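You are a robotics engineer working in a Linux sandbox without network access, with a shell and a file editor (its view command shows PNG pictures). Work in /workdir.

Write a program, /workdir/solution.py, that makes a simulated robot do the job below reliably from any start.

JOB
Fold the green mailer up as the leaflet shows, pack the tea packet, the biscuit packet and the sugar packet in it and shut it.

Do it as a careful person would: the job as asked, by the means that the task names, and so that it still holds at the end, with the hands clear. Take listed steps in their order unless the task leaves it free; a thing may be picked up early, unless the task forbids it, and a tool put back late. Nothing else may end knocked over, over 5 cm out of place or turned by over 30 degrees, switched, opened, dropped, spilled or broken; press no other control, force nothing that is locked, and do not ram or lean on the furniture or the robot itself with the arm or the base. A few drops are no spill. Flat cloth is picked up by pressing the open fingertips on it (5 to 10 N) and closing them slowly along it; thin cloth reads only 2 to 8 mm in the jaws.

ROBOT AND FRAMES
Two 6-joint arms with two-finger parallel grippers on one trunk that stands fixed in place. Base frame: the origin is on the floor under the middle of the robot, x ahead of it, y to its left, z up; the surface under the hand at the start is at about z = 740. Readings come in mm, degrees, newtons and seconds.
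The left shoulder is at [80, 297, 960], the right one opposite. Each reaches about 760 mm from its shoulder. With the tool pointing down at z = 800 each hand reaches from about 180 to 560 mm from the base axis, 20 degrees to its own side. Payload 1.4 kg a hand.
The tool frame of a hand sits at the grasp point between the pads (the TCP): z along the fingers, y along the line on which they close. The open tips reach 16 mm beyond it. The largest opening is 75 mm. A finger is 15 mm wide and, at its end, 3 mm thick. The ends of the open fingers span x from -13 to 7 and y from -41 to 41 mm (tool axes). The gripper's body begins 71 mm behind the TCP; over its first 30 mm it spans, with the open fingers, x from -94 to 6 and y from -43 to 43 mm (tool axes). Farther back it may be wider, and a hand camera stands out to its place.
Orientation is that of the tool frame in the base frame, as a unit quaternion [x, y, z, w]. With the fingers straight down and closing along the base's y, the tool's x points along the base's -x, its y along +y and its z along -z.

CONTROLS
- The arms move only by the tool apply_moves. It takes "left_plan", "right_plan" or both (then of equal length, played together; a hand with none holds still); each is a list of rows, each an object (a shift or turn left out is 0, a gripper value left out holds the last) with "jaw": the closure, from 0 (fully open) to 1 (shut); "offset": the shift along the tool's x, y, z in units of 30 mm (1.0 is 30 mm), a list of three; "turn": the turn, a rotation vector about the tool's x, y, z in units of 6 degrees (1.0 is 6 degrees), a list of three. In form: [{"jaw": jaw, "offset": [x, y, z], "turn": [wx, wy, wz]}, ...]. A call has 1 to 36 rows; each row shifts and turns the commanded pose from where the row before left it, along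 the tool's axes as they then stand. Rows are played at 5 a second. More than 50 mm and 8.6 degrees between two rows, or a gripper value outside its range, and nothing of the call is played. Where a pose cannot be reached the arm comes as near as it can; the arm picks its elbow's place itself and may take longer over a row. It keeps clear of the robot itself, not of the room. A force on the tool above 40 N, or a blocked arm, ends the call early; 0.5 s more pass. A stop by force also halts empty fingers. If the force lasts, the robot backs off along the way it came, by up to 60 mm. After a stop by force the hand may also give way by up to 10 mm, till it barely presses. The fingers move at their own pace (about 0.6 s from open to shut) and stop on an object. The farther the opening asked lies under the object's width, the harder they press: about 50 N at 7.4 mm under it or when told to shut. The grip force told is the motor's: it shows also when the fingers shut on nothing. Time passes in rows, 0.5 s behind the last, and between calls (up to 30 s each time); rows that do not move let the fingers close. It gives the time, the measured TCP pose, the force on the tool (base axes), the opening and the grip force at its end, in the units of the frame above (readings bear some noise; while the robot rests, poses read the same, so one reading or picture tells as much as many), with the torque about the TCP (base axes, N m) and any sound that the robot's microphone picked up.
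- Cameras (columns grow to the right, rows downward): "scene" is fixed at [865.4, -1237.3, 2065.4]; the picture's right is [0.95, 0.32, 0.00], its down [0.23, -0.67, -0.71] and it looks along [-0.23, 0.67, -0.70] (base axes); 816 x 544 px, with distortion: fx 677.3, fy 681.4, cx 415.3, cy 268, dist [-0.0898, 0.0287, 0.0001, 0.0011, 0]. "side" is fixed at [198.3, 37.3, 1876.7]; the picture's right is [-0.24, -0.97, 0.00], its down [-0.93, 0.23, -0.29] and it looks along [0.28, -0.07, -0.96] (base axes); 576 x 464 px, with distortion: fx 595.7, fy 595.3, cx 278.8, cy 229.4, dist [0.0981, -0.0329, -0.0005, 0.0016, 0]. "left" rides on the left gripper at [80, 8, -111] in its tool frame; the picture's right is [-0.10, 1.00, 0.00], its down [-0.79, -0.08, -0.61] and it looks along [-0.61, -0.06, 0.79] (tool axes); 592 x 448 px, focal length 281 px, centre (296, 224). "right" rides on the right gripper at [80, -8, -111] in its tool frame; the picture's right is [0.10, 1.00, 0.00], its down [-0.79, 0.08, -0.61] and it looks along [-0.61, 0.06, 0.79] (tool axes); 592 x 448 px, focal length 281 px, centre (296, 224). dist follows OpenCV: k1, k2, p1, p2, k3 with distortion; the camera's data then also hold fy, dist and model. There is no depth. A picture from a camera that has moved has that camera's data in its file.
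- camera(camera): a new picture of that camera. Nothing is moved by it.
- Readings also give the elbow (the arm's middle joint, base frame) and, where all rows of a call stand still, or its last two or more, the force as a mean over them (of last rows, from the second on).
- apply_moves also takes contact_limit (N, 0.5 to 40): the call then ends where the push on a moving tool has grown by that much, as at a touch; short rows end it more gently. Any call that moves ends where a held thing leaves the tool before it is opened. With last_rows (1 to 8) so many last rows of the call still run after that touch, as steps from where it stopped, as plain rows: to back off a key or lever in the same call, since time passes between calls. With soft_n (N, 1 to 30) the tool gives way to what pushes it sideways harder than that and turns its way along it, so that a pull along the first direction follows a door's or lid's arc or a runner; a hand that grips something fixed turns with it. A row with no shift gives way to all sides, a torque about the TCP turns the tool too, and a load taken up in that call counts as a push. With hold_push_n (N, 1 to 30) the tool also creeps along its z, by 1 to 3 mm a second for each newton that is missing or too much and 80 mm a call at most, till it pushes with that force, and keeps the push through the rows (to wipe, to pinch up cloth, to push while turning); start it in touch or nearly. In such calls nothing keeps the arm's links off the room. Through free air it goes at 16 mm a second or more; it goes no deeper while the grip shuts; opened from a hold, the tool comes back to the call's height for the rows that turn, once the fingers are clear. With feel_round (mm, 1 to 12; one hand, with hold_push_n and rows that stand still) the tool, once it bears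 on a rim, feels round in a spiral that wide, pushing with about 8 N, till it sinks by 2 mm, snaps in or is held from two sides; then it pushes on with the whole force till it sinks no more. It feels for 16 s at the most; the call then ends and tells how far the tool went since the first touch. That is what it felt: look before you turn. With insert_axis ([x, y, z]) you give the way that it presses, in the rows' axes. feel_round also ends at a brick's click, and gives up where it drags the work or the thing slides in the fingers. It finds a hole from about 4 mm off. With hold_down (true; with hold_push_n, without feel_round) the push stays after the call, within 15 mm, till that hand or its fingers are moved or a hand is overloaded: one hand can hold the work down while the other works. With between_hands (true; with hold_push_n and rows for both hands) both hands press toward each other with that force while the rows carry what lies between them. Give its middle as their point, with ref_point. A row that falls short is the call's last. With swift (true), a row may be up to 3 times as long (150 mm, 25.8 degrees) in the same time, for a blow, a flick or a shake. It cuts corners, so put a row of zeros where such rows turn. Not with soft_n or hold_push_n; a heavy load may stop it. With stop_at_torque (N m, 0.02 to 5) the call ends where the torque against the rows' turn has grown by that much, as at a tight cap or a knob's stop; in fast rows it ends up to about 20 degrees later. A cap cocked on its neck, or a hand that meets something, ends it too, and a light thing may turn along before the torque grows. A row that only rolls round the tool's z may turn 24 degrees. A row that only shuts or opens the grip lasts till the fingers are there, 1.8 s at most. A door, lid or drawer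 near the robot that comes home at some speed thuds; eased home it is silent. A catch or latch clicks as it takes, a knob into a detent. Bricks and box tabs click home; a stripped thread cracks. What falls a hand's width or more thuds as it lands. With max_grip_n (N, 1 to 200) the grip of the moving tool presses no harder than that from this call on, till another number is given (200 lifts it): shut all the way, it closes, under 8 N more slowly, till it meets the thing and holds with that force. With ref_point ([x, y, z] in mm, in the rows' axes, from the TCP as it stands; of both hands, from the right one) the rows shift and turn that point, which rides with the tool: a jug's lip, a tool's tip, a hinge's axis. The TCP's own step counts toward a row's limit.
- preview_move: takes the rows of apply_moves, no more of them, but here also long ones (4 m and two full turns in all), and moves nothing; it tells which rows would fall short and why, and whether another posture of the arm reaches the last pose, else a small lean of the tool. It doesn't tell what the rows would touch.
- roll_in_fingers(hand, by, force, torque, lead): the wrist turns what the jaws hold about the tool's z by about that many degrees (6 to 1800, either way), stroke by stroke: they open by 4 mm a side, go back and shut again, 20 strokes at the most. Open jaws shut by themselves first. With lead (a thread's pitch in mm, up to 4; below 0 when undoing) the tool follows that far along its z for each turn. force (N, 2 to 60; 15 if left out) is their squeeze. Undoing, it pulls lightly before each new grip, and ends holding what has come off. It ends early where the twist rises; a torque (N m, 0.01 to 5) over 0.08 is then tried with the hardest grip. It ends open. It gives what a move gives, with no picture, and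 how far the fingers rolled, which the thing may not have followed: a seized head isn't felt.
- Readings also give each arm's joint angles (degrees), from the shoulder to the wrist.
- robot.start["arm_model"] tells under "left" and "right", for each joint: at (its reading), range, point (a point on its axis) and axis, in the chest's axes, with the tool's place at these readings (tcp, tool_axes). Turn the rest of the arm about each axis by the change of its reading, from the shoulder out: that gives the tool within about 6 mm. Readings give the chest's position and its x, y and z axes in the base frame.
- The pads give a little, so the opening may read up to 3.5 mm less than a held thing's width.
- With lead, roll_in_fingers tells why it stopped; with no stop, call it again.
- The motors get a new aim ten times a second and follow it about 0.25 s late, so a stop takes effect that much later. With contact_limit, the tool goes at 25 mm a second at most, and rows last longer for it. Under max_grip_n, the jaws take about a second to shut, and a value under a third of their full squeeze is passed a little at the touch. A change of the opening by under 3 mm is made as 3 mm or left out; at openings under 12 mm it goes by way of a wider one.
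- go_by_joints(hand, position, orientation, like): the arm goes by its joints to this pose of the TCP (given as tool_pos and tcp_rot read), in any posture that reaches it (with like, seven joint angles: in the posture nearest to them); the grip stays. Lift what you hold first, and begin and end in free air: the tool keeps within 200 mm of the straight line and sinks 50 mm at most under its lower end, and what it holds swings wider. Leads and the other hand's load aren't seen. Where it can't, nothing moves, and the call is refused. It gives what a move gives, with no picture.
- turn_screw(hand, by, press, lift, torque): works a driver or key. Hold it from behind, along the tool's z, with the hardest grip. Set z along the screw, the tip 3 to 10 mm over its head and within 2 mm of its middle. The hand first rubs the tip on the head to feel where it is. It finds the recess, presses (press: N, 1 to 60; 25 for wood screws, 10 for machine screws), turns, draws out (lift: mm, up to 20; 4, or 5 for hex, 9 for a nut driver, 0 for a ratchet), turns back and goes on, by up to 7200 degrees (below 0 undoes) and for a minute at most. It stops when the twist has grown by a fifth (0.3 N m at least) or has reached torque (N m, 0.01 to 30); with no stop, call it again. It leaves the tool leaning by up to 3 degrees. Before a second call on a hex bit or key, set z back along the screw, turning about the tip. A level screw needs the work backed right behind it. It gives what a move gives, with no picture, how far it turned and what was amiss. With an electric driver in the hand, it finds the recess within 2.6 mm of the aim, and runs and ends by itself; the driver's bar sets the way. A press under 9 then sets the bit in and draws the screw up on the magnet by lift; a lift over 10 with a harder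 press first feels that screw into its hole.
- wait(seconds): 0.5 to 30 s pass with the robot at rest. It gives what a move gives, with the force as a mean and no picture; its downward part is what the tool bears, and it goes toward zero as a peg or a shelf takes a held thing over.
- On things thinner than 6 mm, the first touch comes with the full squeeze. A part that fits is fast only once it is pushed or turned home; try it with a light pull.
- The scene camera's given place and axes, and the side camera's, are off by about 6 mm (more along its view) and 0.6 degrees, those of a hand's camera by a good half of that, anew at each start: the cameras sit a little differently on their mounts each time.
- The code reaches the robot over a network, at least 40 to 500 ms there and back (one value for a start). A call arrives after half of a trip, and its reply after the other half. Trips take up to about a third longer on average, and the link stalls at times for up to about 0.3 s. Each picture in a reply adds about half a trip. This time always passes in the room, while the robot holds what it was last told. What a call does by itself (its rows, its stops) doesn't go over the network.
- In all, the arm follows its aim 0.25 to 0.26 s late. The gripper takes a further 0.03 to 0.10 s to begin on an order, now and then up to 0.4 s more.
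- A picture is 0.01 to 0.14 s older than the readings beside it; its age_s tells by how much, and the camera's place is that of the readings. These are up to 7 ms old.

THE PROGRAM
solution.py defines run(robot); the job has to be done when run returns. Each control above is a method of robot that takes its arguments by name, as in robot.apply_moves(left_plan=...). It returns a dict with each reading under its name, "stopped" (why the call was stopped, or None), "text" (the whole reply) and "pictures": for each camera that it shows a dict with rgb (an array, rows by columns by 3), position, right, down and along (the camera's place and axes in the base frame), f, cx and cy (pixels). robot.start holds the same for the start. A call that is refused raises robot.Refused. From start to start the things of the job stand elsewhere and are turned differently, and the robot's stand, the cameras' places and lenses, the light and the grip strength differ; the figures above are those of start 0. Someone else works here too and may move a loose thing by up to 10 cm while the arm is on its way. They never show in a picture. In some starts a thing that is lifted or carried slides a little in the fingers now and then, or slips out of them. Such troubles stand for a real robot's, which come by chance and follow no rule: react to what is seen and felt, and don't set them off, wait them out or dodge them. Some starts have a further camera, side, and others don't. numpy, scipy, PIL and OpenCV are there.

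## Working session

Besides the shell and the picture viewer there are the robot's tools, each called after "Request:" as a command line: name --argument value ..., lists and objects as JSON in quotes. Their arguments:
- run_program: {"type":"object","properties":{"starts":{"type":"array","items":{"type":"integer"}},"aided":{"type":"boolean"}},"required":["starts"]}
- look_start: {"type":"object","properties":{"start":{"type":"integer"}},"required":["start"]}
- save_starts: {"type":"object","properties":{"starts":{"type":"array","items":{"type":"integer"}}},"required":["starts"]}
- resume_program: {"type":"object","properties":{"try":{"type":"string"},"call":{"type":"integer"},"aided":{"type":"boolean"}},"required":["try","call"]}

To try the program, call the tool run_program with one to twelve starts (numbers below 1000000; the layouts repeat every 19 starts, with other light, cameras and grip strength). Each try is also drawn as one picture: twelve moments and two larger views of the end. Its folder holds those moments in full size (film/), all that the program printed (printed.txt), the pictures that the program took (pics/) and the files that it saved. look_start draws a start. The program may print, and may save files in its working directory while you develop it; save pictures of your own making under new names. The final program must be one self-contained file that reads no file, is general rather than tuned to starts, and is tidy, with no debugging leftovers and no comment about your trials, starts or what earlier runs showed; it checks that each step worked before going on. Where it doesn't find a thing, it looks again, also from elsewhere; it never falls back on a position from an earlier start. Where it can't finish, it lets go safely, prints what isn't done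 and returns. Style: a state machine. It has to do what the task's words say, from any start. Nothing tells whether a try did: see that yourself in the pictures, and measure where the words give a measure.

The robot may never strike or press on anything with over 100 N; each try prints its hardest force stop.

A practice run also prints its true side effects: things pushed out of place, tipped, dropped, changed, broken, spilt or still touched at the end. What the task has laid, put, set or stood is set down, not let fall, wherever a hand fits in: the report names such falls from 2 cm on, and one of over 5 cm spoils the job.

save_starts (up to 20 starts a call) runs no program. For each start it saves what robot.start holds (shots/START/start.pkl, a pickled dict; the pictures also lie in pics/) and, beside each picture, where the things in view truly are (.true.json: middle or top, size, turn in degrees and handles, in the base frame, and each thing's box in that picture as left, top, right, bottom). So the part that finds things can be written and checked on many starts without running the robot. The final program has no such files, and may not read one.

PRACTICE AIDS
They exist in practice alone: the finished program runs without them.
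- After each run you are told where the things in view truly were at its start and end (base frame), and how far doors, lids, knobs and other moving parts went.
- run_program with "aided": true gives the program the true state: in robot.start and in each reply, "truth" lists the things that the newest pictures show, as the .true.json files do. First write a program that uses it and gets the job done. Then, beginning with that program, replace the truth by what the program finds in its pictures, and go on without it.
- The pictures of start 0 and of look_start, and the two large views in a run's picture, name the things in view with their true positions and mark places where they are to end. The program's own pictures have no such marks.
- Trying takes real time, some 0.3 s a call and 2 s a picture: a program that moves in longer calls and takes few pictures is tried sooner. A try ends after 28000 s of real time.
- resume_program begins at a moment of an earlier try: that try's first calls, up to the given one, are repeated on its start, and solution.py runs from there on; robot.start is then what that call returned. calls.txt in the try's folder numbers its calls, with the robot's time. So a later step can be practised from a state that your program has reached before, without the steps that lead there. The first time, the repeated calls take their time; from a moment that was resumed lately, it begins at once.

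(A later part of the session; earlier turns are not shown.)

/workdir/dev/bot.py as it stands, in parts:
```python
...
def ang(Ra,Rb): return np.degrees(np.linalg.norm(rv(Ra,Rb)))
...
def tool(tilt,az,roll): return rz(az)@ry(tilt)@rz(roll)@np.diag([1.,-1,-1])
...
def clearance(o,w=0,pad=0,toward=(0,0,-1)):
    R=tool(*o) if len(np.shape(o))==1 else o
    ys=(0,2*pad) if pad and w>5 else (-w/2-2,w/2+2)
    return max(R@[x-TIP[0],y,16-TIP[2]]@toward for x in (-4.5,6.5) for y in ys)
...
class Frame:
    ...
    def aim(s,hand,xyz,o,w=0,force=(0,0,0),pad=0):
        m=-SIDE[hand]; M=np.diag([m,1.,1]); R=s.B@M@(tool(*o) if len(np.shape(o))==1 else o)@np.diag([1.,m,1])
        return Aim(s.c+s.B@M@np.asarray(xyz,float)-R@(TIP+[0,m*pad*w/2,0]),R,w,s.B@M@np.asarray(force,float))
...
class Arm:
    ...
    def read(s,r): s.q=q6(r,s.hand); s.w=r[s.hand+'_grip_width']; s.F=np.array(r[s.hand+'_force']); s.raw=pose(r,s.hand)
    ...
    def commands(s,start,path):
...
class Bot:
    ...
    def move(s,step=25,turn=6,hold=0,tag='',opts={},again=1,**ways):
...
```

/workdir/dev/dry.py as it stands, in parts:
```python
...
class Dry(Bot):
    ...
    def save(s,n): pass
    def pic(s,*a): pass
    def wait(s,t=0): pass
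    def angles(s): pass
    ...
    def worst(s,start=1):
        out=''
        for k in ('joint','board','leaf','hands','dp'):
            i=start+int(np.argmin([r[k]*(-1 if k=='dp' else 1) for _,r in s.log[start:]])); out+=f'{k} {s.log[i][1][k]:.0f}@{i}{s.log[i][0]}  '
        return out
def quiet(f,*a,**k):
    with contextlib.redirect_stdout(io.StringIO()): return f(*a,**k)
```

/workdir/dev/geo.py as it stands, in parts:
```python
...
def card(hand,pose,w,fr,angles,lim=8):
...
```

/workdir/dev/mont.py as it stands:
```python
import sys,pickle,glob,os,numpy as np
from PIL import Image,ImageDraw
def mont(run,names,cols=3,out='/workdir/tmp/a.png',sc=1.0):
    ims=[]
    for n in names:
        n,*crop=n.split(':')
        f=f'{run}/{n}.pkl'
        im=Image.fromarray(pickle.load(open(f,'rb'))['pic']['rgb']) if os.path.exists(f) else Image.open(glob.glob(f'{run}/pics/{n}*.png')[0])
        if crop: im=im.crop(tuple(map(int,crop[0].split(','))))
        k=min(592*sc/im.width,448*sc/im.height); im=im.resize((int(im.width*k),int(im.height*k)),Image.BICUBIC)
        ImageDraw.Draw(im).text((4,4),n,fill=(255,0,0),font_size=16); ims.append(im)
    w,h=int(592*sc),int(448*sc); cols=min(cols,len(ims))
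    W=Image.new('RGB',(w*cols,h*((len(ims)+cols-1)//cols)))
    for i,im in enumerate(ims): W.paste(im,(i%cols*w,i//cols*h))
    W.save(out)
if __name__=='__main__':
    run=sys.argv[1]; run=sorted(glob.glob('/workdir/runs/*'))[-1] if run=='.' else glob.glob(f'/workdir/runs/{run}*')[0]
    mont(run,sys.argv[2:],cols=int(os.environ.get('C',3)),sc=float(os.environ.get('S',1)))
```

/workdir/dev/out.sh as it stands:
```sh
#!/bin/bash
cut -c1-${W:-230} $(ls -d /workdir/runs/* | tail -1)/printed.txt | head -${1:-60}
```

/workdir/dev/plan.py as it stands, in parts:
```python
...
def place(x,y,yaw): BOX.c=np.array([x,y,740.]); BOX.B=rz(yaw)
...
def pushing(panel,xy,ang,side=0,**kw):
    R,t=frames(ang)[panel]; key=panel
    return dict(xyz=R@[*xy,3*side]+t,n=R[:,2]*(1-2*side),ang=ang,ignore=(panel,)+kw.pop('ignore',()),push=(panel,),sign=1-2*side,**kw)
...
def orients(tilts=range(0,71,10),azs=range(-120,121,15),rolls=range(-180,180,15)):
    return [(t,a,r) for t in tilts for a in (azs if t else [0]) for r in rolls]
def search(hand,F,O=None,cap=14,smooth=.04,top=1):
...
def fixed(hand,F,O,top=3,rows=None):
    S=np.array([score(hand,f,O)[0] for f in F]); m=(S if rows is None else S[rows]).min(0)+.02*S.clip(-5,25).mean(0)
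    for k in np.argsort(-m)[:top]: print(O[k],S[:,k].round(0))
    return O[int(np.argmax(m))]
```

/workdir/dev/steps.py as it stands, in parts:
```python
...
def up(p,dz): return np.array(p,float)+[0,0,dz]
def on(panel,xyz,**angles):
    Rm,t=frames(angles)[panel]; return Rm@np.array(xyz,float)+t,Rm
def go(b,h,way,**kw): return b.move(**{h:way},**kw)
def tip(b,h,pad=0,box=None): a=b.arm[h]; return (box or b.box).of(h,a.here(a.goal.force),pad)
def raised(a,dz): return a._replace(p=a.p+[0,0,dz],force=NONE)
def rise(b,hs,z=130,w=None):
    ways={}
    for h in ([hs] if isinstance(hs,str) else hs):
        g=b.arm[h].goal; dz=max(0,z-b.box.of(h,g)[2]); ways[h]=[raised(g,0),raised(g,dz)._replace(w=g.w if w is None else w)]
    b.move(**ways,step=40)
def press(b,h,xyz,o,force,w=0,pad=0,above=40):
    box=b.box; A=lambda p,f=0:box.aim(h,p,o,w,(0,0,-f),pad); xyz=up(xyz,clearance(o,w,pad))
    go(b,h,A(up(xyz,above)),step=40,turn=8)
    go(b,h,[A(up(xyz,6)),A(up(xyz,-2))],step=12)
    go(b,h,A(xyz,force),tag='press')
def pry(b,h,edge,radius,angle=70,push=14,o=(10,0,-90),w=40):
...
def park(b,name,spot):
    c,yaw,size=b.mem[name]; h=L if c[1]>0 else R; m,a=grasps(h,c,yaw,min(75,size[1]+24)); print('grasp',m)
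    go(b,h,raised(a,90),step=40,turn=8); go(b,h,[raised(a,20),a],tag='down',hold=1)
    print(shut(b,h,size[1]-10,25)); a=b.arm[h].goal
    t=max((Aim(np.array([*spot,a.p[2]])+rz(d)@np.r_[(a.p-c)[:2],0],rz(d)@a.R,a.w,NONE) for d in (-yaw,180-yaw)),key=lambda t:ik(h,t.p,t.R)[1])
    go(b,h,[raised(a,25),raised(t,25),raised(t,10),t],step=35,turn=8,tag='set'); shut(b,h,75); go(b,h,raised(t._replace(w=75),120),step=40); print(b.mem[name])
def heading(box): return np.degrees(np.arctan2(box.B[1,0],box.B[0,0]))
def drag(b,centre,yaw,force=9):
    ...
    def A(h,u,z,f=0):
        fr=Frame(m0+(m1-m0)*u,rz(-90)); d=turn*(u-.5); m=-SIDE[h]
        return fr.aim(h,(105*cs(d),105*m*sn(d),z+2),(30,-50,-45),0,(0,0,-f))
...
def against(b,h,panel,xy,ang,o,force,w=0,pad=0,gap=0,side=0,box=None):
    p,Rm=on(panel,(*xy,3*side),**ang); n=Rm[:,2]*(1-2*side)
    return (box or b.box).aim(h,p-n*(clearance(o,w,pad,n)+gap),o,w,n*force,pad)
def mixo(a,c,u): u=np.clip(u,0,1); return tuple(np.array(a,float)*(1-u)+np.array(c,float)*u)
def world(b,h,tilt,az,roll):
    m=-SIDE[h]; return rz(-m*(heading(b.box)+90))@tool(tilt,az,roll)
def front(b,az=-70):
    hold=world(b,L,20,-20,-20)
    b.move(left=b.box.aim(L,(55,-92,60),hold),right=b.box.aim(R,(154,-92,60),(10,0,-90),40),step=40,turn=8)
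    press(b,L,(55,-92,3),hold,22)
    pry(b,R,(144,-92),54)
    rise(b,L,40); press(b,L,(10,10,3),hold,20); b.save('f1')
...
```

```bash
cd /workdir/dev; python3 - <<'EOF'
s=open('steps.py').read()
old=s[s.index("def front(b"):]
new='''def flipped(box,al):
    Rm=rx(-al); piv=np.array([0,59,1.5]); return Frame(box.c+box.B@(piv-Rm@piv),box.B@Rm)
def ear_up(b):
    hold=world(b,L,20,-20,-20)
    b.move(left=b.box.aim(L,(55,-92,60),hold),right=b.box.aim(R,(154,-92,60),(10,0,-90),40),step=40,turn=8)
    press(b,L,(55,-92,3),hold,22)
    pry(b,R,(144,-92),54)
    rise(b,L,40); b.save('e')
FORK=(62,-70,-90)
def enter(b,x):
    o=FORK; w=60; box=b.box; z=clearance(o,w,-1); A=lambda p,f=NONE:box.aim(R,p,o,w,f,-1)
    go(b,R,[A((140,-140,60)),A((140,-138,z+8))],step=35,turn=8)
    go(b,R,A((140,-136,z-3),(0,0,-2)),step=6); z=tip(b,R,-1,box)[2]+2
    go(b,R,A((140,-136,z)))
    go(b,R,A((128,-116,z)),step=6,tag='under')
    go(b,R,A((x,-118,z+1),(-3,0,0)),step=8,tag='in')
def flip(b,top=(40,-60,-90)):
    press(b,L,(40,102,3),(50,45,-60),15); enter(b,100); box=b.box; w=60
    def S(al,f,y=-100,w=w,gap=0,x=100,o=None):
        o=o or mixo(FORK,top,(al-30)/50); fr=flipped(box,al); n=box.B.T@fr.B[:,2]; p=box.B.T@(fr.c+fr.B@[x,y,0]-box.c)
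        return box.aim(R,p-n*(clearance(o,w,-1,n)+gap),o,w,n*f,-1)
    go(b,R,[S(5,1,-116),S(15,2,-108),S(25,2.5)],step=10,tag='flip')
    for als in ((40,55,70),(85,100,112)): go(b,R,[S(a,2.7) for a in als],step=15,tag='flip')
    b.pic('scene','a112')
    g=b.arm[L].goal; go(b,L,[raised(g,0),box.aim(L,(150,200,90),(50,30,-60)),box.aim(L,(260,170,130),(35,0,-60))],tag='away')
    go(b,R,[S(a,3) for a in (120,130,140,145)],step=10,tag='flip'); b.pic('scene','a144'); b.wait(15); b.angles()
    go(b,R,[S(a,f) for a,f in ((135,1),(120,0),(105,0),(90,0),(78,0))],step=15,tag='ease'); b.save('fl')
    def T(al,w):
        o=mixo(FORK,(30,-65,-90),al/80); fr=flipped(box,al); p=box.B.T@(fr.c+fr.B@[60,-100,1.5]-box.c); p[2]=max(p[2],clearance(o,w)+4)
        return box.aim(R,p,o,w)
    go(b,R,[S(72,0,x=60),T(80,50)],step=12,tag='fork'); go(b,R,T(80,25),hold=2)
    for als in ((65,50),(35,20,10)): go(b,R,[T(a,25) for a in als],step=12,tag='topple')
    b.pic('scene','t'); g=T(10,25); go(b,R,g._replace(p=g.p+box.B@[0,-45,0]),tag='out'); b.save('t')
def front(b):
    press(b,L,(0,5,3),(25,-10,10),22,above=90); enter(b,92); box=b.box; w=60
    S=lambda t,f,x,y=-111:against(b,R,'front',(x,y),{'front':t},FORK,f,w,-1,box=box)
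    go(b,R,[S(t,min(6,t/3),90,max(-111,-118+t/4)*1-0 if t>28 else -118+t/4) for t in (10,20,30,45,60,75,88)],step=10,tag='sweep')
    go(b,R,[S(t,0,90) for t in (70,50,30)]+[S(30,0,62)],step=15,tag='ease')
    rise(b,L,60); press(b,L,(80,22,3),(25,-10,20),16,above=60); b.save('f1')
    go(b,R,[S(t,np.clip((t-35)/8,0,7),62) for t in (40,60,75,90,105,120)],step=12,tag='sweep')
    go(b,R,[S(t,7,62) for t in (130,140,146)],step=10,tag='sweep')
    b.pic('scene','s140'); b.wait(15); b.angles()
    go(b,R,[S(t,f,62) for t,f in ((130,2),(110,0),(90,0),(72,0))],step=15,tag='back')
    go(b,R,box.aim(R,(70,-110,130),(40,-60,-90),w),tag='off'); rise(b,L,120); b.save('f2')
def wall_aim(box,h,x,angle,r=52,w=30,force=NONE,lift=0,tilt=0,lean=None):
    p,Rm=on('front',(x,-59-r,1.5),front=angle)
    return box.aim(h,up(p,lift),rx(90-(angle if lean is None else lean))@tool(tilt,0,0),w,force)
'''
s=s.replace(old,new).replace("max(-111,-118+t/4)*1-0 if t>28 else -118+t/4","min(-111,-118+t/4)")
open('steps.py','w').write(s)
EOF
cat > /tmp/d.py <<'EOF'
import sys; sys.path.insert(0,'/workdir/dev')
from dry import *
import steps
from steps import *
for pl in eval(sys.argv[1]):
    b=Dry(*pl); print(pl)
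    for f in sys.argv[2:]:
        n=len(b.log); quiet(lambda:eval(f,dict(vars(steps),b=b))); print(' ',f,b.worst(max(n,1)))
EOF
python3 /tmp/d.py "[(416,27,-60),(425,45,-54),(420,50,-40),(420,50,-20)]" "ear_up(b)" "flip(b)" "front(b)"
```

```text
(416, 27, -60)
  ear_up(b) joint 31@10off  board 29@3press  leaf 99@1go:9  hands 34@8pry:29  dp 85@3press  
  flip(b) joint -44@24flip  board -2@30out  leaf 24@25ease  hands 86@12go:9  dp 75@14press  
  front(b) joint 11@34go:9  board 10@34go:9  leaf 99@31go:9  hands 19@39sweep  dp 115@33press  
(425, 45, -54)
  ear_up(b) joint 24@10off  board 37@3press  leaf 79@5go:9  hands 30@9pry  dp 85@3press  
  flip(b) joint -73@24flip  board 30@30out  leaf 42@25ease  hands 87@23away  dp 73@14press  
  front(b) joint 21@34go:9  board 37@34go:9  leaf 99@31go:9  hands 19@39sweep  dp 114@33press  
(420, 50, -40)
  ear_up(b) joint 10@10off  board 38@10off  leaf 51@4go:9  hands 19@8pry:29  dp 89@3press  
  flip(b) joint -107@24flip  board 55@23away  leaf 52@25ease  hands 78@23away  dp 69@14press  
  front(b) joint 29@34go:9  board 52@31go:9  leaf 91@46sweep  hands 19@39sweep  dp 112@33press  
(420, 50, -20)
  ear_up(b) joint -43@4go:9  board 52@10off  leaf 59@4go:9  hands 3@9pry  dp 97@3press  
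  flip(b) joint -152@24flip  board 5@23away  leaf -2@15go:9  hands 53@12go:9  dp 68@14press  
  front(b) joint 17@31go:9  board 15@44press  leaf 2@35go:9  hands 19@39sweep  dp 108@33press  
```

```bash
cd /workdir/dev; cat > /tmp/t.py <<'EOF'
import sys; sys.path.insert(0,'/workdir/dev')
from dry import *
from steps import *
for pl in ((416,27,-60),(425,45,-54),(410,20,-50)):
  b=Dry(*pl); box=b.box; print(pl)
  for o in ((62,-70,-90),(62,-90,-90),(50,-90,-90),(70,-80,-90),(40,-90,-90),(30,-90,-90)):
    out=''
    for x,y in ((100,-100),(100,-70),(60,-40)):
      for al in (82,112,130,145):
        fr=flipped(box,al); n=box.B.T@fr.B[:,2]; p=box.B.T@(fr.c+fr.B@[x,y,0]-box.c)
        a=box.aim(R,p,o,60,pad=-1); out+=' %4.0f'%ik(R,a.p,a.R)[1]
      out+=' |'
    print(o,out)
EOF
python3 /tmp/t.py
```

```text
(416, 27, -60)
(62, -70, -90)    45   43   43   38 |   45   44   43   43 |   41   41   41   41 |
(62, -90, -90)    31   30   30   30 |   31   30   30   30 |   28   28   28   28 |
(50, -90, -90)    32   31   31   31 |   32   31   31   31 |   28   28   28   28 |
(70, -80, -90)    35   35   34   34 |   35   35   34   34 |   33   33   33   33 |
(40, -90, -90)    32   31   24    5 |   32   32   31   27 |   28   28   28   28 |
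(30, -90, -90)    32   16  -26  -43 |   32   29    8  -21 |   28   28   28   18 |
(425, 45, -54)
(62, -70, -90)    48   46   33   17 |   47   46   43   33 |   44   43   43   43 |
(62, -90, -90)    34   33   32   32 |   33   33   32   32 |   31   30   30   30 |
(50, -90, -90)    35   34   30   14 |   35   34   34   32 |   31   31   31   31 |
(70, -80, -90)    37   36   36   36 |   37   36   36   36 |   35   35   34   34 |
(40, -90, -90)    36   27  -15  -32 |   36   35   19    0 |   32   32   31   28 |
(30, -90, -90)    36  -23  -50  -68 |   36    6  -31  -45 |   32   25    5  -20 |
(410, 20, -50)
(62, -70, -90)    50   50   38   24 |   50   50   47   38 |   48   47   47   46 |
(62, -90, -90)    37   35   35   34 |   37   36   35   35 |   34   33   33   33 |
(50, -90, -90)    40   38   37   25 |   39   38   37   37 |   36   35   35   34 |
(70, -80, -90)    40   39   38   38 |   40   39   38   38 |   38   37   37   36 |
(40, -90, -90)    41   34   12  -20 |   41   39   29   17 |   37   36   35   35 |
(30, -90, -90)    42   -1  -38  -54 |   41   19  -19  -32 |   37   35   22   10 |
```

```bash
cd /workdir/dev; sed -i "s/def flip(b,top=(40,-60,-90))/def flip(b,top=(58,-80,-90))/; s/mixo(FORK,(30,-65,-90),al\/80)/mixo(FORK,(33,-85,-90),al\/80)/; s/press(b,L,(0,5,3),(25,-10,10),22,above=90)/press(b,L,(25,0,3),(25,-10,10),19,above=90)/; s/g.p+box.B@\[0,-45,0\]/g.p+box.B@[25,-38,0]/" steps.py; python3 /tmp/d.py "[(416,27,-60),(425,35,-54)]" "ear_up(b)" "flip(b)" "front(b)"; cd ..; cat > solution.py <<'EOF'
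import sys; sys.path.insert(0,'/workdir/dev')
from steps import *
def run(robot):
    b=Bot(robot,('030','b'))
    ear_up(b); flip(b); front(b)
    b.pic('scene','b')
EOF
```

```text
(416, 27, -60)
  ear_up(b) joint 31@10off  board 29@3press  leaf 99@1go:9  hands 34@8pry:29  dp 85@3press  
  flip(b) joint 7@23away  board 15@30out  leaf 24@25ease  hands 86@12go:9  dp 75@14press  
  front(b) joint 12@38in  board 27@34go:9  leaf 99@31go:9  hands 44@40ease  dp 97@33press  
(425, 35, -54)
  ear_up(b) joint 24@10off  board 38@3press  leaf 79@5go:9  hands 32@9pry  dp 87@3press  
  flip(b) joint 20@23away  board 45@30out  leaf 37@24flip  hands 87@12go:9  dp 74@14press  
  front(b) joint 23@34go:9  board 55@34go:9  leaf 99@31go:9  hands 44@40ease  dp 97@33press  
```

Request:
resume_program --try "030_start12" --call 31 --aided true

```text
start 12: the program ran to its end; ended at 205 s after 57 calls; force stops 0; side effects: none; picture: runs/035_start12/film.png
truly, at the start (base frame, mm): green mailer middle [408.0, 50.0, 741.0], turned -90.0 degrees; tea packet middle [303.0, 476.0, 748.0], turned 45.0 degrees; green mailer inside top [412.0, 50.0, 743.0], turned -90.0 degrees; biscuit packet middle [433.0, 354.0, 748.0], turned -27.0 degrees; sugar packet middle [297.0, -202.0, 748.0], turned -116.0 degrees; green mailer right front ear middle [314.0, -67.0, 741.0], turned to -0.0 degrees (shut 90.0, open 0.0); green mailer front wall middle [313.0, 49.0, 741.0], turned to -0.0 degrees (shut 90.0, open 0.0); green mailer right outer wall middle [408.0, -80.0, 741.0], turned to -0.0 degrees (shut 90.0, open 0.0); green mailer left inner wall middle [407.0, 259.0, 741.0], turned to 0.0 degrees (shut 90.0, open 0.0); green mailer right wall top middle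 [408.0, -120.0, 741.0], turned to 0.0 degrees (shut 90.0, open 0.0); green mailer left wall top middle [407.0, 220.0, 741.0], turned to 0.0 degrees (shut 90.0, open 0.0); green mailer left front ear middle [313.0, 166.0, 741.0], turned to -0.0 degrees (shut 90.0, open 0.0); green mailer right inner wall middle [408.0, -159.0, 741.0], turned to 0.0 degrees (shut 90.0, open 0.0); green mailer left outer wall middle [407.0, 180.0, 741.0], turned to -0.0 degrees (shut 90.0, open 0.0); green mailer right back ear middle [502.0, -66.0, 741.0], turned to 0.0 degrees (shut 90.0, open 0.0); green mailer back wall middle [503.0, 50.0, 741.0], turned to -0.0 degrees (shut 90.0, open 0.0)
truly, at the end (base frame, mm): green mailer middle [494.0, 134.0, 742.0], turned -17.0 degrees; tea packet middle [303.0, 476.0, 748.0], turned 45.0 degrees; green mailer inside top [495.0, 138.0, 743.0], turned -17.0 degrees; biscuit packet middle [479.0, 441.0, 748.0], turned 1.0 degrees; sugar packet middle [402.0, -398.0, 748.0], turned 180.0 degrees; green mailer left back ear middle [408.0, 250.0, 765.0], turned to 0.7 degrees (shut 90.0, open 0.0); green mailer front wall middle [468.0, 50.0, 763.0], turned to 36.8 degrees (shut 90.0, open 0.0); green mailer left outer wall middle [370.0, 172.0, 742.0], turned to 0.1 degrees (shut 90.0, open 0.0); green mailer left lid wing middle [436.0, 316.0, 828.0], turned to 1.1 degrees (shut 90.0, open 0.0); green mailer left wall top middle [332.0, 184.0, 742.0], turned to -0.0 degrees (shut 90.0, open 0.0); green mailer left front ear middle [357.0, 85.0, 762.0], turned to -0.4 degrees (shut 90.0, open 0.0); green mailer back wall middle [520.0, 217.0, 766.0], turned to 41.5 degrees (shut 90.0, open 0.0); green mailer lid middle [540.0, 284.0,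 828.0], turned to -0.3 degrees (shut 90.0, open 0.0); green mailer right front ear middle [580.0, 21.0, 769.0], turned to 17.1 degrees (shut 90.0, open 0.0); green mailer left inner wall middle [294.0, 195.0, 742.0], turned to -0.0 degrees (shut 90.0, open 0.0); green mailer tuck flap middle [560.0, 349.0, 887.0], turned to 0.1 degrees (shut 90.0, open 0.0)
truly, parts that move: green mailer right front ear turns from 90 (shut) to 0 (open) degrees: -0 at the start, -0 to 36.2 on the way, 17.1 at the end; green mailer front wall turns from 90 (shut) to 0 (open) degrees: -0 at the start, -0 to 76.7 on the way, 36.8 at the end; green mailer right outer wall turns from 90 (shut) to 0 (open) degrees: -0 at the start, -1.2 to 0.3 on the way, -0 at the end; green mailer left inner wall turns from 90 (shut) to 0 (open) degrees: 0 at the start, 0 to 0 on the way, -0 at the end; green mailer right wall top turns from 90 (shut) to 0 (open) degrees: 0 at the start, -1.4 to 0.1 on the way, -0 at the end; green mailer left wall top turns from 90 (shut) to 0 (open) degrees: 0 at the start, 0 to 0 on the way, -0 at the end; green mailer left front ear turns from 90 (shut) to 0 (open) degrees: -0 at the start, -0.4 to -0 on the way, -0.4 at the end; green mailer right inner wall turns from 90 (shut) to 0 (open) degrees: 0 at the start, -1.4 to 0 on the way, -0.4 at the end
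2. ] w61 | [415.0, 27.0, 743.0] -60.0 1 fearR=18 back=2
52 flip r at[ 97.8 -78.7  90.9] e[ 2.8 -1.5 -2.4] F[ 0.8 -2.9 -3.2] w61 | [419.0, 29.0, 764.0] -60.0 22 fearR=21 front=5 back=21
53 flip r at[ 99.4 -19.3 176. ] e[2.2 1.  0.5] F[ 0.1 -4.  -0.7] w61 | [447.0, 46.0, 796.0] -60.0 67 back=67
54 flip r at[103.7  53.  175.2] e[ 6.2 -0.6 -0.4] F[-0.4 -5.2  0.6] w61 | [482.0, 66.0, 798.0] -60.0 108 back=108
56 away l at[189.2 140.1 131. ] e[-1.3  3.1  1. ] F[-1.2  4.  -0.8] w0 | [498.0, 112.0, 792.0] -38.0 58 fearR=19 front=2 outerR=-1 topR=-1 innerR=-1
57 flip r at[149.2 -15.4 113.3] e[ 3.7 -5.6 -7.8] F[-2.6 -5.9  2. ] w61 | [514.0, 119.0, 785.0] -27.0 47 fearR=17
| [514.0, 120.0, 785.0] -27.0 47 
60 ease r at[ 110.  -127.8  180.6] e[ 0.7  0.6 -1.3] F[ 0.5  3.3 -2. ] w61 | [481.0, 130.0, 787.0] -35.0 49 
SAVED fl call 60
61 fork r at[  72.2 -123.9  156.2] e[-0.5 -4.8 -1.9] F[-1.7 -3.9 -0.5] w50 | [481.0, 130.0, 787.0] -35.0 49 
63 topple r at[  40.3 -186.8  123.3] e[-0.8 -0.1  0. ] F[ 0.6  3.  -0.9] w25 | [481.0, 130.0, 787.0] -35.0 49 back=49
64 topple r at[  15.7 -238.6   26.7] e[-2.4 -2.6 -2.4] F[-0.8  0.9  1.7] w25 | [481.0, 130.0, 787.0] -35.0 49 
66 out r at[  23.7 -283.    29.6] e[-1.  -1.9  0.5] F[ 0.3  1.  -3.6] w25 | [481.0, 130.0, 787.0] -35.0 49 
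SAVED t call 66
69 press l at[24.3 21.6  4.2] e[-0.8 -0.2 -2.4] F[ 0.6 -0.2 23.9] w0 | [468.0, 112.0, 741.0] -36.0 0 back=43
73 under r at[ 123.7 -102.7   29.8] e[1.3 0.7 3. ] F[-1.  -2.6  1.5] w60 | [469.0, 112.0, 741.0] -36.0 0 
74 in r at[  91.1 -106.2   26.1] e[ 4.8 -0.8 -1.6] F[ 4.7  0.2 -1.3] w60 | [469.0, 112.0, 741.0] -36.0 0 fearR=20 front=4
75 sweep r at[ 91.2 -59.4  81.6] e[10.5  1.3  1.8] F[-1.1 -6.4  1.4] w60 | [473.0, 115.0, 741.0] -33.0 0 front=77 back=44
76 ease r at[  47.  -100.1   48.3] e[-3.6 -0.6 -3.7] F[ 1.3  1.5 -1.8] w60 | [473.0, 115.0, 741.0] -33.0 0 fearR=18 front=37
80 press l at[78.4 22.1  5.1] e[-1.6  0.1 -1.5] F[ 0.8 -0.8 21.9] w0 | [473.0, 115.0, 741.0] -33.0 0 
SAVED f1 call 80
81 sweep r at[ 42.3 -66.4  65.2] e[11.3 -2.6 -9.8] F[-2.7 -5.5  1.2] w60 | [493.0, 130.0, 741.0] -19.0 0 front=63 back=42
82 sweep r at[ 29.4 -59.1  33.6] e[ -3.6  -6.8 -27. ] F[-4.  -2.6  0.8] w60 | [496.0, 134.0, 741.0] -17.0 0 front=37
| [496.0, 134.0, 741.0] -17.0 0 
85 back r at[  11.6 -110.    70.3] e[-1.8 -0.6 -6. ] F[ 3.1  2.5 -2.6] w60 | [496.0, 134.0, 741.0] -17.0 0 
86 off r at[   5.4 -157.4  124.5] e[-5.6 -1.6 -5.5] F[-2.1 -1.2 -0.6] w60 | [496.0, 134.0, 741.0] -17.0 0 
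SAVED f2 call 87
```

```bash
cd /workdir; W=170 dev/out.sh 18; python3 dev/mont.py . a112:200,60,620,380 a144:200,60,620,380 t:200,60,620,380 s140:200,60,620,380 b:200,60,620,380
```

```text
35 press l at[ 56.3 -91.    4.3] e[ 1.3  1.  -1.8] F[-0.7 -1.2 25. ] w0 | [416.0, 27.0, 742.0] -60.0 0 
41 pry r at[110.8 -93.   33.8] e[ 22.4  -1.  -19.5] F[8.6 0.7 2.7] w41 | [416.0, 27.0, 742.0] -60.0 0 fearR=36
42 off r at[135.2 -93.7  75.8] e[ 8.  -1.7 -1.7] F[-0.3 -1.  -2. ] w40 42 off l at[ 55.8 -91.5   4.1] e[ 0.8  0.5 -2. ] F[ 0.6 -0.6 26.8] w0 | [416.0, 27.0, 742.0] -60.0 
SAVED e call 43
46 press l at[ 39.6 102.8   5.6] e[-0.4  0.8 -1.7] F[-1.7  2.2 16.1] w0 | [416.0, 27.0, 741.0] -60.0 0 
50 under r at[ 123.9 -100.6   27.2] e[ 0.8  2.2 -0.1] F[-0.8 -1.5  2.5] w61 | [416.0, 27.0, 741.0] -60.0 0 
51 in r at[  88.4 -110.2   25.6] e[-7.3 -6.3 -2.6] F[ 2.  -1.2  2. ] w61 | [415.0, 27.0, 743.0] -60.0 1 fearR=18 back=2
52 flip r at[ 97.8 -78.7  90.9] e[ 2.8 -1.5 -2.4] F[ 0.8 -2.9 -3.2] w61 | [419.0, 29.0, 764.0] -60.0 22 fearR=21 front=5 back=21
53 flip r at[ 99.4 -19.3 176. ] e[2.2 1.  0.5] F[ 0.1 -4.  -0.7] w61 | [447.0, 46.0, 796.0] -60.0 67 back=67
54 flip r at[103.7  53.  175.2] e[ 6.2 -0.6 -0.4] F[-0.4 -5.2  0.6] w61 | [482.0, 66.0, 798.0] -60.0 108 back=108
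56 away l at[189.2 140.1 131. ] e[-1.3  3.1  1. ] F[-1.2  4.  -0.8] w0 | [498.0, 112.0, 792.0] -38.0 58 fearR=19 front=2 outerR=-1 topR=-1 innerR=-1
57 flip r at[149.2 -15.4 113.3] e[ 3.7 -5.6 -7.8] F[-2.6 -5.9  2. ] w61 | [514.0, 119.0, 785.0] -27.0 47 fearR=17
| [514.0, 120.0, 785.0] -27.0 47 
60 ease r at[ 110.  -127.8  180.6] e[ 0.7  0.6 -1.3] F[ 0.5  3.3 -2. ] w61 | [481.0, 130.0, 787.0] -35.0 49 
SAVED fl call 60
61 fork r at[  72.2 -123.9  156.2] e[-0.5 -4.8 -1.9] F[-1.7 -3.9 -0.5] w50 | [481.0, 130.0, 787.0] -35.0 49 
63 topple r at[  40.3 -186.8  123.3] e[-0.8 -0.1  0. ] F[ 0.6  3.  -0.9] w25 | [481.0, 130.0, 787.0] -35.0 49 back=49
64 topple r at[  15.7 -238.6   26.7] e[-2.4 -2.6 -2.4] F[-0.8  0.9  1.7] w25 | [481.0, 130.0, 787.0] -35.0 49 
```

```bash
cd /workdir/dev; cat > /tmp/t.py <<'EOF'
import sys; sys.path.insert(0,'/workdir/dev')
from dry import *
from steps import *
import plan
from plan import *
for pl in ((425,35,-54),(420,40,-40)):
  place(*pl); b=Dry(*pl); print(pl)
  F=[dict(xyz=(0,-35,3),n=(0,0,-1),ang={'back':t},ignore=('base','outerL','outerR')) for t in (120,143)]
  o=fixed(R,F,orients(range(45,66,5),range(-105,-44,15),range(-120,-59,10)),top=2)
  hold=b.box.aim(R,(0,-35,3+clearance(o)),o)
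  O=orients(range(20,81,10),range(-30,76,15),range(-180,180,20))
  F=[pushing('back',(55,121),{'back':t},other=hold) for t in (50,65,80,100,120,143)]
  search(L,F,O)
EOF
time python3 /tmp/t.py
```

```text
(425, 35, -54)
(55, -90, -90) [10.  9.]
(55, -105, -90) [10.  6.]
[ 55. 100.  48.] (70, 45, -100) slack -2 joint,table,card,room,other [ 8. 14. -2. 61. 82.] best -2
[55. 87. 57.] (70, 45, -100) slack 11 joint,table,card,room,other [14. 24. 13. 71. 82.] best 11
[55. 71. 62.] (70, 45, -100) slack 15 joint,table,card,room,other [19. 31. 26. 78. 82.] best 22
[55. 50. 63.] (70, 45, -100) slack 15 joint,table,card,room,other [19. 33. 40. 80. 82.] best 28
[55. 29. 56.] (70, 45, -100) slack 15 joint,table,card,room,other [18. 28. 40. 75. 82.] best 28
[55. 10. 40.] (70, 45, -100) slack 14 joint,table,card,room,other [18. 13. 26. 60. 82.] best 28

(420, 40, -40)
(55, -90, -90) [10.  9.]
(55, -105, -90) [10.  6.]
[ 55. 100.  48.] (50, 75, -160) slack 2 joint,table,card,room,other [ 9. 15.  2. 91. 82.] best 2
[55. 87. 57.] (50, 60, -140) slack 12 joint,table,card,room,other [ 35.  28.  12. 107.  82.] best 13
[55. 71. 62.] (50, 60, -140) slack 16 joint,table,card,room,other [ 39.  35.  16. 114.  82.] best 23
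[55. 50. 63.] (50, 60, -140) slack 28 joint,table,card,room,other [ 38.  38.  30. 116.  82.] best 28
[55. 29. 56.] (50, 60, -140) slack 28 joint,table,card,room,other [ 38.  32.  43. 110.  82.] best 28
[55. 10. 40.] (50, 60, -140) slack 18 joint,table,card,room,other [38. 15. 32. 94. 82.] best 28

real	0m9.022s
user	0m8.425s
sys	0m0.846s
```

```bash
cd /workdir/dev; python3 - <<'EOF'
s=open('steps.py').read()
old=s[s.index("def flip(b"):s.index("def wall_aim")]
new='''def flip(b):
    press(b,L,(30,104,3),(50,45,-60),15); enter(b,100); box=b.box; w=60
    def S(al,f,y=-100,w=w,x=100,o=FORK):
        fr=flipped(box,al); n=box.B.T@fr.B[:,2]; p=box.B.T@(fr.c+fr.B@[x,y,0]-box.c)
        return box.aim(R,p-n*clearance(o,w,-1,n),o,w,n*f,-1)
    go(b,R,[S(5,1,-116),S(15,2,-108),S(25,2.5)]+[S(a,2.7) for a in (40,55,70,85,100,110,117)],step=14,tag='flip')
    b.wait(8); b.angles()
    go(b,R,[S(a,f) for a,f in ((105,1),(90,0),(75,0),(60,0),(48,0))],step=15,tag='ease')
    def T(al,w,y=-100):
        o=mixo(FORK,(45,-75,-90),al/55); fr=flipped(box,al); p=box.B.T@(fr.c+fr.B@[70,y,1.5]-box.c); p[2]=max(p[2],clearance(o,w)+8)
        return box.aim(R,p,o,w)
    go(b,R,[S(48,0,x=70),T(56,60,-95)],step=12,tag='fork'); go(b,R,T(56,25,-95),hold=2)
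    g=b.arm[L].goal; go(b,L,[raised(g,0),box.aim(L,(120,130,50),(50,40,-60)),box.aim(L,(230,130,100),(45,20,-70))],tag='away')
    go(b,R,[T(a,25) for a in (45,30,15,5)],step=12,tag='topple')
    go(b,R,T(5,25,-145),tag='out'); b.save('t')
def back(b):
    box=b.box; o=(55,-85,-90); push=world(b,L,60,12,-78); A=lambda p:box.aim(R,p,o)
    b.move(right=[raised(b.arm[R].goal,30),A((20,-60,50))],left=box.aim(L,(215,190,70),push),step=40,turn=8)
    press(b,R,(0,-35,3),o,16,above=25); box=b.box
    S=lambda t,f,x=50,gap=0:against(b,L,'back',(x,120),{'back':t},push,f,box=box,gap=gap)
    go(b,L,[S(35,0,130)._replace(p=S(35,0,130).p+box.B@[0,35,10]),S(38,0,75),S(42,0)],step=15,tag='behind'); b.pic(L,'behind')
    for ts in ((55,70,85),(100,115),(130,140,147)): go(b,L,[S(t,np.clip((t-45)/10,0,7)) for t in ts],step=12,tag='sweep')
    b.pic('scene','b140'); b.wait(15); b.angles()
    go(b,L,[S(t,f) for t,f in ((130,2),(110,0),(90,0),(70,0))],step=15,tag='ease')
    go(b,L,[S(70,0,170)._replace(p=S(70,0,170).p+box.B@[0,30,15]),box.aim(L,(220,40,110),(35,0,-40))],tag='off')
    g=b.arm[R].goal; go(b,R,[raised(g,0),A((60,-100,60))]); b.save('k')
def front(b):
    press(b,L,(15,0,3),(25,-10,10),19,above=90); enter(b,92); box=b.box; w=60
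    S=lambda t,f,x,y=-111,o=FORK,w=w:against(b,R,'front',(x,y),{'front':t},o,f,w,-1,box=box)
    go(b,R,[S(t,min(5,t/4),90,min(-111,-118+t/4)) for t in (10,20,30,45,60,75,88)],step=10,tag='sweep')
    o=(50,-75,-90); go(b,R,[S(t,0,90) for t in (70,50,30)]+[S(30,0,90,-145),S(28,0,60,-145,o)],step=15,tag='ease'); go(b,R,S(28,0,45,-145,o,0),hold=2)
    rise(b,L,30); press(b,L,(15,24,3),(25,-10,15),16,above=20); b.save('f1'); box=b.box
    go(b,R,[S(t,np.clip((t-40)/10,0,7),15,-116,o,0) for t in (32,45,60,75,90,105,120)],step=12,tag='sweep')
    go(b,R,[S(t,7,15,-116,o,0) for t in (130,140,147)],step=10,tag='sweep')
    b.pic('scene','s140'); b.wait(15); b.angles()
    go(b,R,[S(t,f,15,-116,o,0) for t,f in ((130,2),(110,0),(90,0),(72,0))],step=15,tag='back')
    go(b,R,box.aim(R,(60,-110,130),(40,-60,-90)),tag='off'); rise(b,L,120); b.save('f2')
'''
s=s.replace(old,new)
open('steps.py','w').write(s)
EOF
python3 - <<'EOF'
import sys; sys.path.insert(0,'/workdir/dev')
from dry import *
from steps import *
b=Dry(412,50,-47); M=world(b,L,60,12,-78); print(ang(M,tool(60,55,-78)),ang(M,tool(60,55,-120)))
EOF
sed -i "s/push=world(b,L,60,12,-78)/push=world(b,L,60,12,-120)/" steps.py
python3 /tmp/d.py "[(412,50,-47),(412,50,-52),(412,50,-42)]" "ear_up(b)" "flip(b)" "back(b)" "front(b)"
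```

```text
1.0031753033245731e-14 42.0
(412, 50, -47)
  ear_up(b) joint 20@10off  board 27@3press  leaf 74@5go:9  hands 27@8pry:29  dp 85@3press  
  flip(b) joint 22@15go:9  board 44@26out  leaf 50@20flip  hands 85@12go:9  dp 70@14press  
  back(b) joint -14@27back:112  board 18@30press  leaf 99@27back:112  hands 76@34sweep  dp 117@30press  
  front(b) joint 23@48go:9  board 19@38go:9  leaf 99@38go:9  hands 7@54sweep  dp 95@40press  
(412, 50, -52)
  ear_up(b) joint 24@10off  board 26@3press  leaf 87@5go:9  hands 31@9pry  dp 83@3press  
  flip(b) joint 16@26out  board 26@26out  leaf 45@20flip  hands 86@12go:9  dp 71@14press  
  back(b) joint -27@27back:112  board 14@30press  leaf 99@27back:112  hands 76@34sweep  dp 120@30press  
  front(b) joint 18@48go:9  board 16@48go:9  leaf 99@38go:9  hands 7@54sweep  dp 95@40press  
(412, 50, -42)
  ear_up(b) joint 15@10off  board 30@3press  leaf 62@5go:9  hands 21@8pry:29  dp 87@3press  
  flip(b) joint 17@15go:9  board 25@24away  leaf 54@21ease  hands 82@12go:9  dp 70@14press  
  back(b) joint -7@27back:112  board 18@36off  leaf 99@27back:112  hands 75@34sweep  dp 112@30press  
  front(b) joint 22@38go:9  board 20@38go:9  leaf 99@38go:9  hands 7@54sweep  dp 95@40press  
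```

```bash
cd /workdir/dev; cat > /tmp/t.py <<'EOF'
import sys; sys.path.insert(0,'/workdir/dev')
from dry import *
from steps import *
import plan
from plan import *
place(412,50,-47); b=Dry(412,50,-47)
O=orients(range(10,51,10),range(-45,46,15),range(-180,180,15))
for oR in ((50,-75,-90),(55,-90,-90),(50,-70,-150)):
 for xy in ((15,24),(25,28)):
  F=[dict(xyz=(*xy,3),n=(0,0,-1),ang={'back':76,'front':t},ignore=('base','outerL','outerR'),other=against(b,R,'front',(15,-116),{'front':t},oR,0)) for t in (90,115,130,144)]
  print(oR,xy); o=fixed(L,F,O,top=2); a=b.box.aim(L,(*xy,3),o,0,(0,0,-14)); print(np.linalg.norm(b.arm[L].commands(a,[a])[-1].p-a.p))
EOF
time python3 /tmp/t.py
```

```text
(50, -75, -90) (15, 24)
(30, -15, 0) [7. 2. 6. 1.]
(40, -15, 0) [13.  1.  1.  1.]
69.8542877708219
(50, -75, -90) (25, 28)
(30, -15, 0) [4. 4. 4. 4.]
(30, 0, 0) [2. 2. 2. 1.]
68.52930098594351
(55, -90, -90) (15, 24)
(40, 0, 0) [4. 4. 4. 3.]
(20, 0, 0) [7. 6. 4. 3.]
77.55870301282746
(55, -90, -90) (25, 28)
(20, 0, 0) [4. 4. 4. 4.]
(30, -15, 0) [4. 4. 4. 4.]
57.39725323541668
(50, -70, -150) (15, 24)
(30, 0, 0) [5. 5. 5. 4.]
(40, 0, 0) [4. 4. 4. 4.]
68.74148413982049
(50, -70, -150) (25, 28)
(30, -15, 0) [4. 4. 4. 4.]
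(30, 0, 15) [4. 4. 4. 4.]
57.39725323541668
real	0m22.261s
user	0m20.714s
sys	0m1.740s
```

```bash
cd /workdir/dev; python3 - <<'EOF'
s=open('steps.py').read()
s=s.replace("press(b,L,(15,24,3),(25,-10,15),16,above=20)","press(b,L,(15,24,3),(35,-12,0),14,above=20)")
s=s.replace("press(b,R,(0,-35,3),o,16,above=25)","press(b,R,(0,-33,3),o,13,above=25)")
s=s.replace("b.move(right=[raised(b.arm[R].goal,30),A((20,-60,50))],left=box.aim(L,(215,190,70),push),step=40,turn=8)","b.move(right=[box.aim(R,(75,-135,65),(48,-75,-90),25),A((20,-60,50))],step=40,turn=8); b.move(left=box.aim(L,(215,190,70),push),step=40,turn=8)")
open('steps.py','w').write(s)
EOF
python3 /tmp/d.py "[(412,50,-47),(412,50,-52),(412,50,-42)]" "ear_up(b)" "flip(b)" "back(b)" "front(b)"
```

```text
(412, 50, -47)
  ear_up(b) joint 20@10off  board 27@3press  leaf 74@5go:9  hands 27@8pry:29  dp 85@3press  
  flip(b) joint 22@15go:9  board 44@26out  leaf 50@20flip  hands 85@12go:9  dp 70@14press  
  back(b) joint -14@28back:112  board 19@37off  leaf 99@27back:112  hands 74@35sweep  dp 79@31press  
  front(b) joint 23@49go:9  board 19@39go:9  leaf 99@39go:9  hands 30@55sweep  dp 95@41press  
(412, 50, -52)
  ear_up(b) joint 24@10off  board 26@3press  leaf 87@5go:9  hands 31@9pry  dp 83@3press  
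  flip(b) joint 16@26out  board 26@26out  leaf 45@20flip  hands 86@12go:9  dp 71@14press  
  back(b) joint -27@28back:112  board 22@27back:112  leaf 99@27back:112  hands 74@35sweep  dp 104@28back:112  
  front(b) joint 18@49go:9  board 16@49go:9  leaf 99@39go:9  hands 30@55sweep  dp 95@41press  
(412, 50, -42)
  ear_up(b) joint 15@10off  board 30@3press  leaf 62@5go:9  hands 21@8pry:29  dp 87@3press  
  flip(b) joint 17@15go:9  board 25@24away  leaf 54@21ease  hands 82@12go:9  dp 70@14press  
  back(b) joint -7@28back:112  board 18@37off  leaf 99@27back:112  hands 74@35sweep  dp 76@31press  
  front(b) joint 22@39go:9  board 20@39go:9  leaf 99@39go:9  hands 30@55sweep  dp 95@41press  
```

```bash
cd /workdir/dev; cat > /tmp/t.py <<'EOF'
import sys; sys.path.insert(0,'/workdir/dev')
from dry import *
from steps import *
b=Dry(412,50,-47); box=b.box
for wo in ((60,12,-120),(60,0,-105),(65,0,-110),(55,5,-125)):
  push=world(b,L,*wo); print(wo)
  for p in ((215,190,70),(170,165,55),(130,140,45),(75,108,38),(50,100,45),(50,10,38)):
    a=box.aim(L,p,push); q,m=ik(L,a.p,a.R); print('  ',p,q.round(0),round(m),geo.card(L,a[:2],0,(box.c,box.B),{'back':52 if p[1]>50 else 143}))
EOF
python3 /tmp/t.py | sed 's/np.float64//g'
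```

```text
(60, 12, -120)
   (215, 190, 70) [-25.  77.  48. 102.  46. -26.] -14 {}
   (170, 165, 55) [-18.  74.  55.  92.  42. -20.] -4 {}
   (130, 140, 45) [-12.  73.  60.  83.  38. -12.] 5 {'table': ((7.8), 'body')}
   (75, 108, 38) [-4. 71. 63. 71. 34. -1.] 17 {'table': ((0.8), 'body'), 'lid': ((6.9), 'body'), 'wingL': ((5.8), 'body')}
   (50, 100, 45) [-1. 71. 61. 70. 33.  5.] 18 {'table': ((7.8), 'body'), 'back': ((-1.4), 'f-0'), 'lid': ((-1.5), 'body'), 'wingL': ((5.3), 'body')}
   (50, 10, 38) [ 7. 56. 94. 38. 30. 20.] 28 {'table': ((0.8), 'body'), 'back': ((-1.4), 'f-0'), 'lid': ((5.7), 'f-0')}
(60, 0, -105)
   (215, 190, 70) [-27.  66.  67.  86.  40. -31.] 2 {}
   (170, 165, 55) [-21.  63.  74.  74.  36. -22.] 14 {}
   (130, 140, 45) [-14.  61.  80.  62.  33. -12.] 26 {}
   (75, 108, 38) [-6. 59. 86. 45. 30.  4.] 28 {'wingL': ((-1.4), 'body')}
   (50, 100, 45) [-2. 58. 85. 41. 30. 10.] 28 {'back': ((-1.4), 'f-0'), 'lid': ((-1.5), 'f-1'), 'wingL': ((-1.4), 'body')}
   (50, 10, 38) [  7.  47. 112.   9.  31.  28.] 29 {'back': ((-1.5), 'f-0'), 'lid': ((5.9), 'f-0')}
(65, 0, -110)
   (215, 190, 70) [-28.  71.  61.  93.  37. -32.] -5 {}
   (170, 165, 55) [-22.  68.  69.  80.  33. -23.] 8 {}
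   (130, 140, 45) [-15.  66.  76.  67.  29. -13.] 21 {}
   (75, 108, 38) [-7. 63. 83. 48. 26.  5.] 24 {'table': ((2.1), 'body'), 'wingL': ((2.9), 'body')}
   (50, 100, 45) [-3. 61. 83. 43. 25. 12.] 23 {'back': ((-1.4), 'f-0'), 'lid': ((-1.3), 'body'), 'wingL': ((-1.5), 'body')}
   (50, 10, 38) [  6.  50. 112.   6.  26.  33.] 24 {'table': ((2.1), 'body'), 'back': ((-1.5), 'f+0'), 'lid': ((5.7), 'f-0')}
(55, 5, -125)
   (215, 190, 70) [-26.  66.  65.  86.  46. -12.] 2 {}
   (170, 165, 55) [-20.  64.  72.  75.  42.  -4.] 13 {}
   (130, 140, 45) [-14.  62.  77.  65.  39.   5.] 23 {}
   (75, 108, 38) [-5. 61. 81. 52. 36. 18.] 34 {'table': ((6.4), 'body'), 'lid': ((3.4), 'body'), 'wingL': ((1.7), 'body')}
   (50, 100, 45) [-2. 61. 79. 50. 36. 23.] 34 {'back': ((-1.5), 'f-0'), 'lid': ((-1.5), 'f-2'), 'wingL': ((-1.4), 'body')}
   (50, 10, 38) [  7.  49. 107.  21.  35.  39.] 33 {'table': ((6.4), 'body'), 'back': ((-1.5), 'f+0'), 'lid': ((5.5), 'f-0')}
```

```bash
cd /workdir/dev; cat > /tmp/t.py <<'EOF'
import sys; sys.path.insert(0,'/workdir/dev')
from dry import *
from steps import *
import plan
from plan import *
for pl in ((412,50,-47),):
  place(*pl); b=Dry(*pl); print(pl); o=(55,-85,-90)
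  hold=b.box.aim(R,(0,-35,3+clearance(o)),o)
  O=orients(range(30,81,5),range(0,76,10),range(-180,-59,10))
  F=[dict(xyz=p,ang={'back':54},other=hold) for p in ((175,160,80),(120,140,72))]+[pushing('lid',(55,147),{'back':t},other=hold) for t in (54,65,80,100,120,143)]+[dict(xyz=p,ang={'back':80},other=hold) for p in ((175,110,100),)]
  search(L,F,O); fixed(L,F,O); fixed(L,F,O,rows=[0,1,3,4,5,6,7,8])
EOF
time python3 /tmp/t.py
```

```text
(412, 50, -47)
[175 160  80] (60, 40, -140) slack 15 joint,table,card,room,other [ 18.  33.  68. 103.  82.] best 28
[120 140  72] (60, 40, -140) slack 24 joint,table,card,room,other [30. 25. 24. 95. 82.] best 25
[ 55. 112.  72.] (60, 50, -140) slack 12 joint,table,card,room,other [23. 21. 12. 91. 82.] best 13
[55. 98. 81.] (60, 50, -140) slack 21 joint,table,card,room,other [ 27.  31.  21. 101.  82.] best 21
[55. 76. 88.] (55, 50, -140) slack 27 joint,table,card,room,other [ 34.  50.  27. 125.  82.] best 27
[55. 45. 88.] (55, 50, -140) slack 27 joint,table,card,room,other [ 33.  53.  36. 127.  82.] best 28
[55. 16. 78.] (55, 50, -140) slack 26 joint,table,card,room,other [ 33.  44.  41. 118.  82.] best 28
[ 55. -10.  56.] (55, 50, -140) slack 23 joint,table,card,room,other [33. 21. 23. 94. 81.] best 28
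[175 110 100] (55, 50, -140) slack 15 joint,table,card,room,other [ 19.  63.  73. 138.  82.] best 28

(55, 50, -140) [ 7. 14.  8. 17. 27. 27. 26. 23. 15.]
(60, 40, -140) [15. 24.  6. 13. 21. 23. 23. 12. 22.]
(65, 40, -130) [10. 21.  9. 18. 18. 19. 19.  6. 18.]
(60, 40, -130) [14. 20.  5. 14. 21. 23. 23. 19. 22.]
(60, 40, -140) [15. 24.  6. 13. 21. 23. 23. 12. 22.]
(50, 50, -150) [12. 18.  3. 12. 23. 28. 28. 24. 18.]
real	0m19.755s
user	0m18.496s
sys	0m1.688s
```

```bash
cd /workdir/dev; python3 - <<'EOF'
s=open('steps.py').read()
old=s[s.index("def back(b"):s.index("def front(b")]
new='''def back(b):
    box=b.box; o=(55,-85,-90); push=world(b,L,58,1,-138); A=lambda p:box.aim(R,p,o)
    b.move(right=[box.aim(R,(75,-135,65),(48,-75,-90),25),A((20,-60,50))],left=box.aim(L,(195,150,80),world(b,L,55,-8,-125)),step=40,turn=8)
    press(b,R,(0,-33,3),o,13,above=25); box=b.box
    S=lambda t,f,x=55:against(b,L,'lid',(x,146),{'back':t},push,f,box=box)
    go(b,L,[box.aim(L,(130,142,66),push),S(42,0,75),S(45,0)],step=15,tag='behind'); b.pic(L,'behind')
    for ts in ((55,70,85),(100,115),(130,140,148)): go(b,L,[S(t,np.clip((t-45)/15,0,5.5)) for t in ts],step=12,tag='sweep')
    b.pic('scene','b140'); b.wait(15); b.angles()
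    go(b,L,[S(t,f) for t,f in ((130,2),(110,0),(90,0),(68,0))],step=15,tag='ease')
    go(b,L,[box.aim(L,(175,115,95),push),box.aim(L,(225,50,110),(35,0,-60))],tag='off')
    g=b.arm[R].goal; go(b,R,[raised(g,0),A((60,-100,60))]); b.save('k')
'''
s=s.replace(old,new)
open('steps.py','w').write(s)
EOF
python3 /tmp/d.py "[(412,50,-47),(412,50,-52),(412,50,-42)]" "ear_up(b)" "flip(b)" "back(b)" "front(b)" | grep -v "ear_up\|flip"; cd ..; cat > solution.py <<'EOF'
import sys; sys.path.insert(0,'/workdir/dev')
from steps import *
def run(robot):
    b=Bot(robot)
    for n,spot in (('sugar',(400,-400)),('biscuit',(470,450))):
        for _ in range(4):
            try: park(b,n,spot); break
            except Halt as e: rise(b,H,120,75); b.pic('scene')
    rise(b,H,140)
    for _ in range(3):
        if np.linalg.norm(b.box.c[:2]-[415,50])<10 and abs(heading(b.box)+47)<4: break
        drag(b,(415,50),-47,force=10)
    rise(b,H,100)
    b.save('b')
    ear_up(b); flip(b); back(b); front(b)
    b.pic('scene','b')
EOF
```

```text
(412, 50, -47)
  back(b) joint 23@36off  board 30@36off  leaf 99@27back:112  hands 74@34sweep  dp 79@30press  
  front(b) joint 23@48go:9  board 30@48go:9  leaf 99@38go:9  hands 30@54sweep  dp 95@40press  
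(412, 50, -52)
  back(b) joint 18@27back:112  board 22@27back:112  leaf 99@27back:112  hands 75@34sweep  dp 82@30press  
  front(b) joint 18@48go:9  board 16@48go:9  leaf 99@38go:9  hands 30@54sweep  dp 95@40press  
(412, 50, -42)
  back(b) joint 20@36off  board 28@27back:112  leaf 99@27back:112  hands 65@34sweep  dp 76@30press  
  front(b) joint 22@38go:9  board 28@38go:9  leaf 99@38go:9  hands 30@54sweep  dp 95@40press  
```

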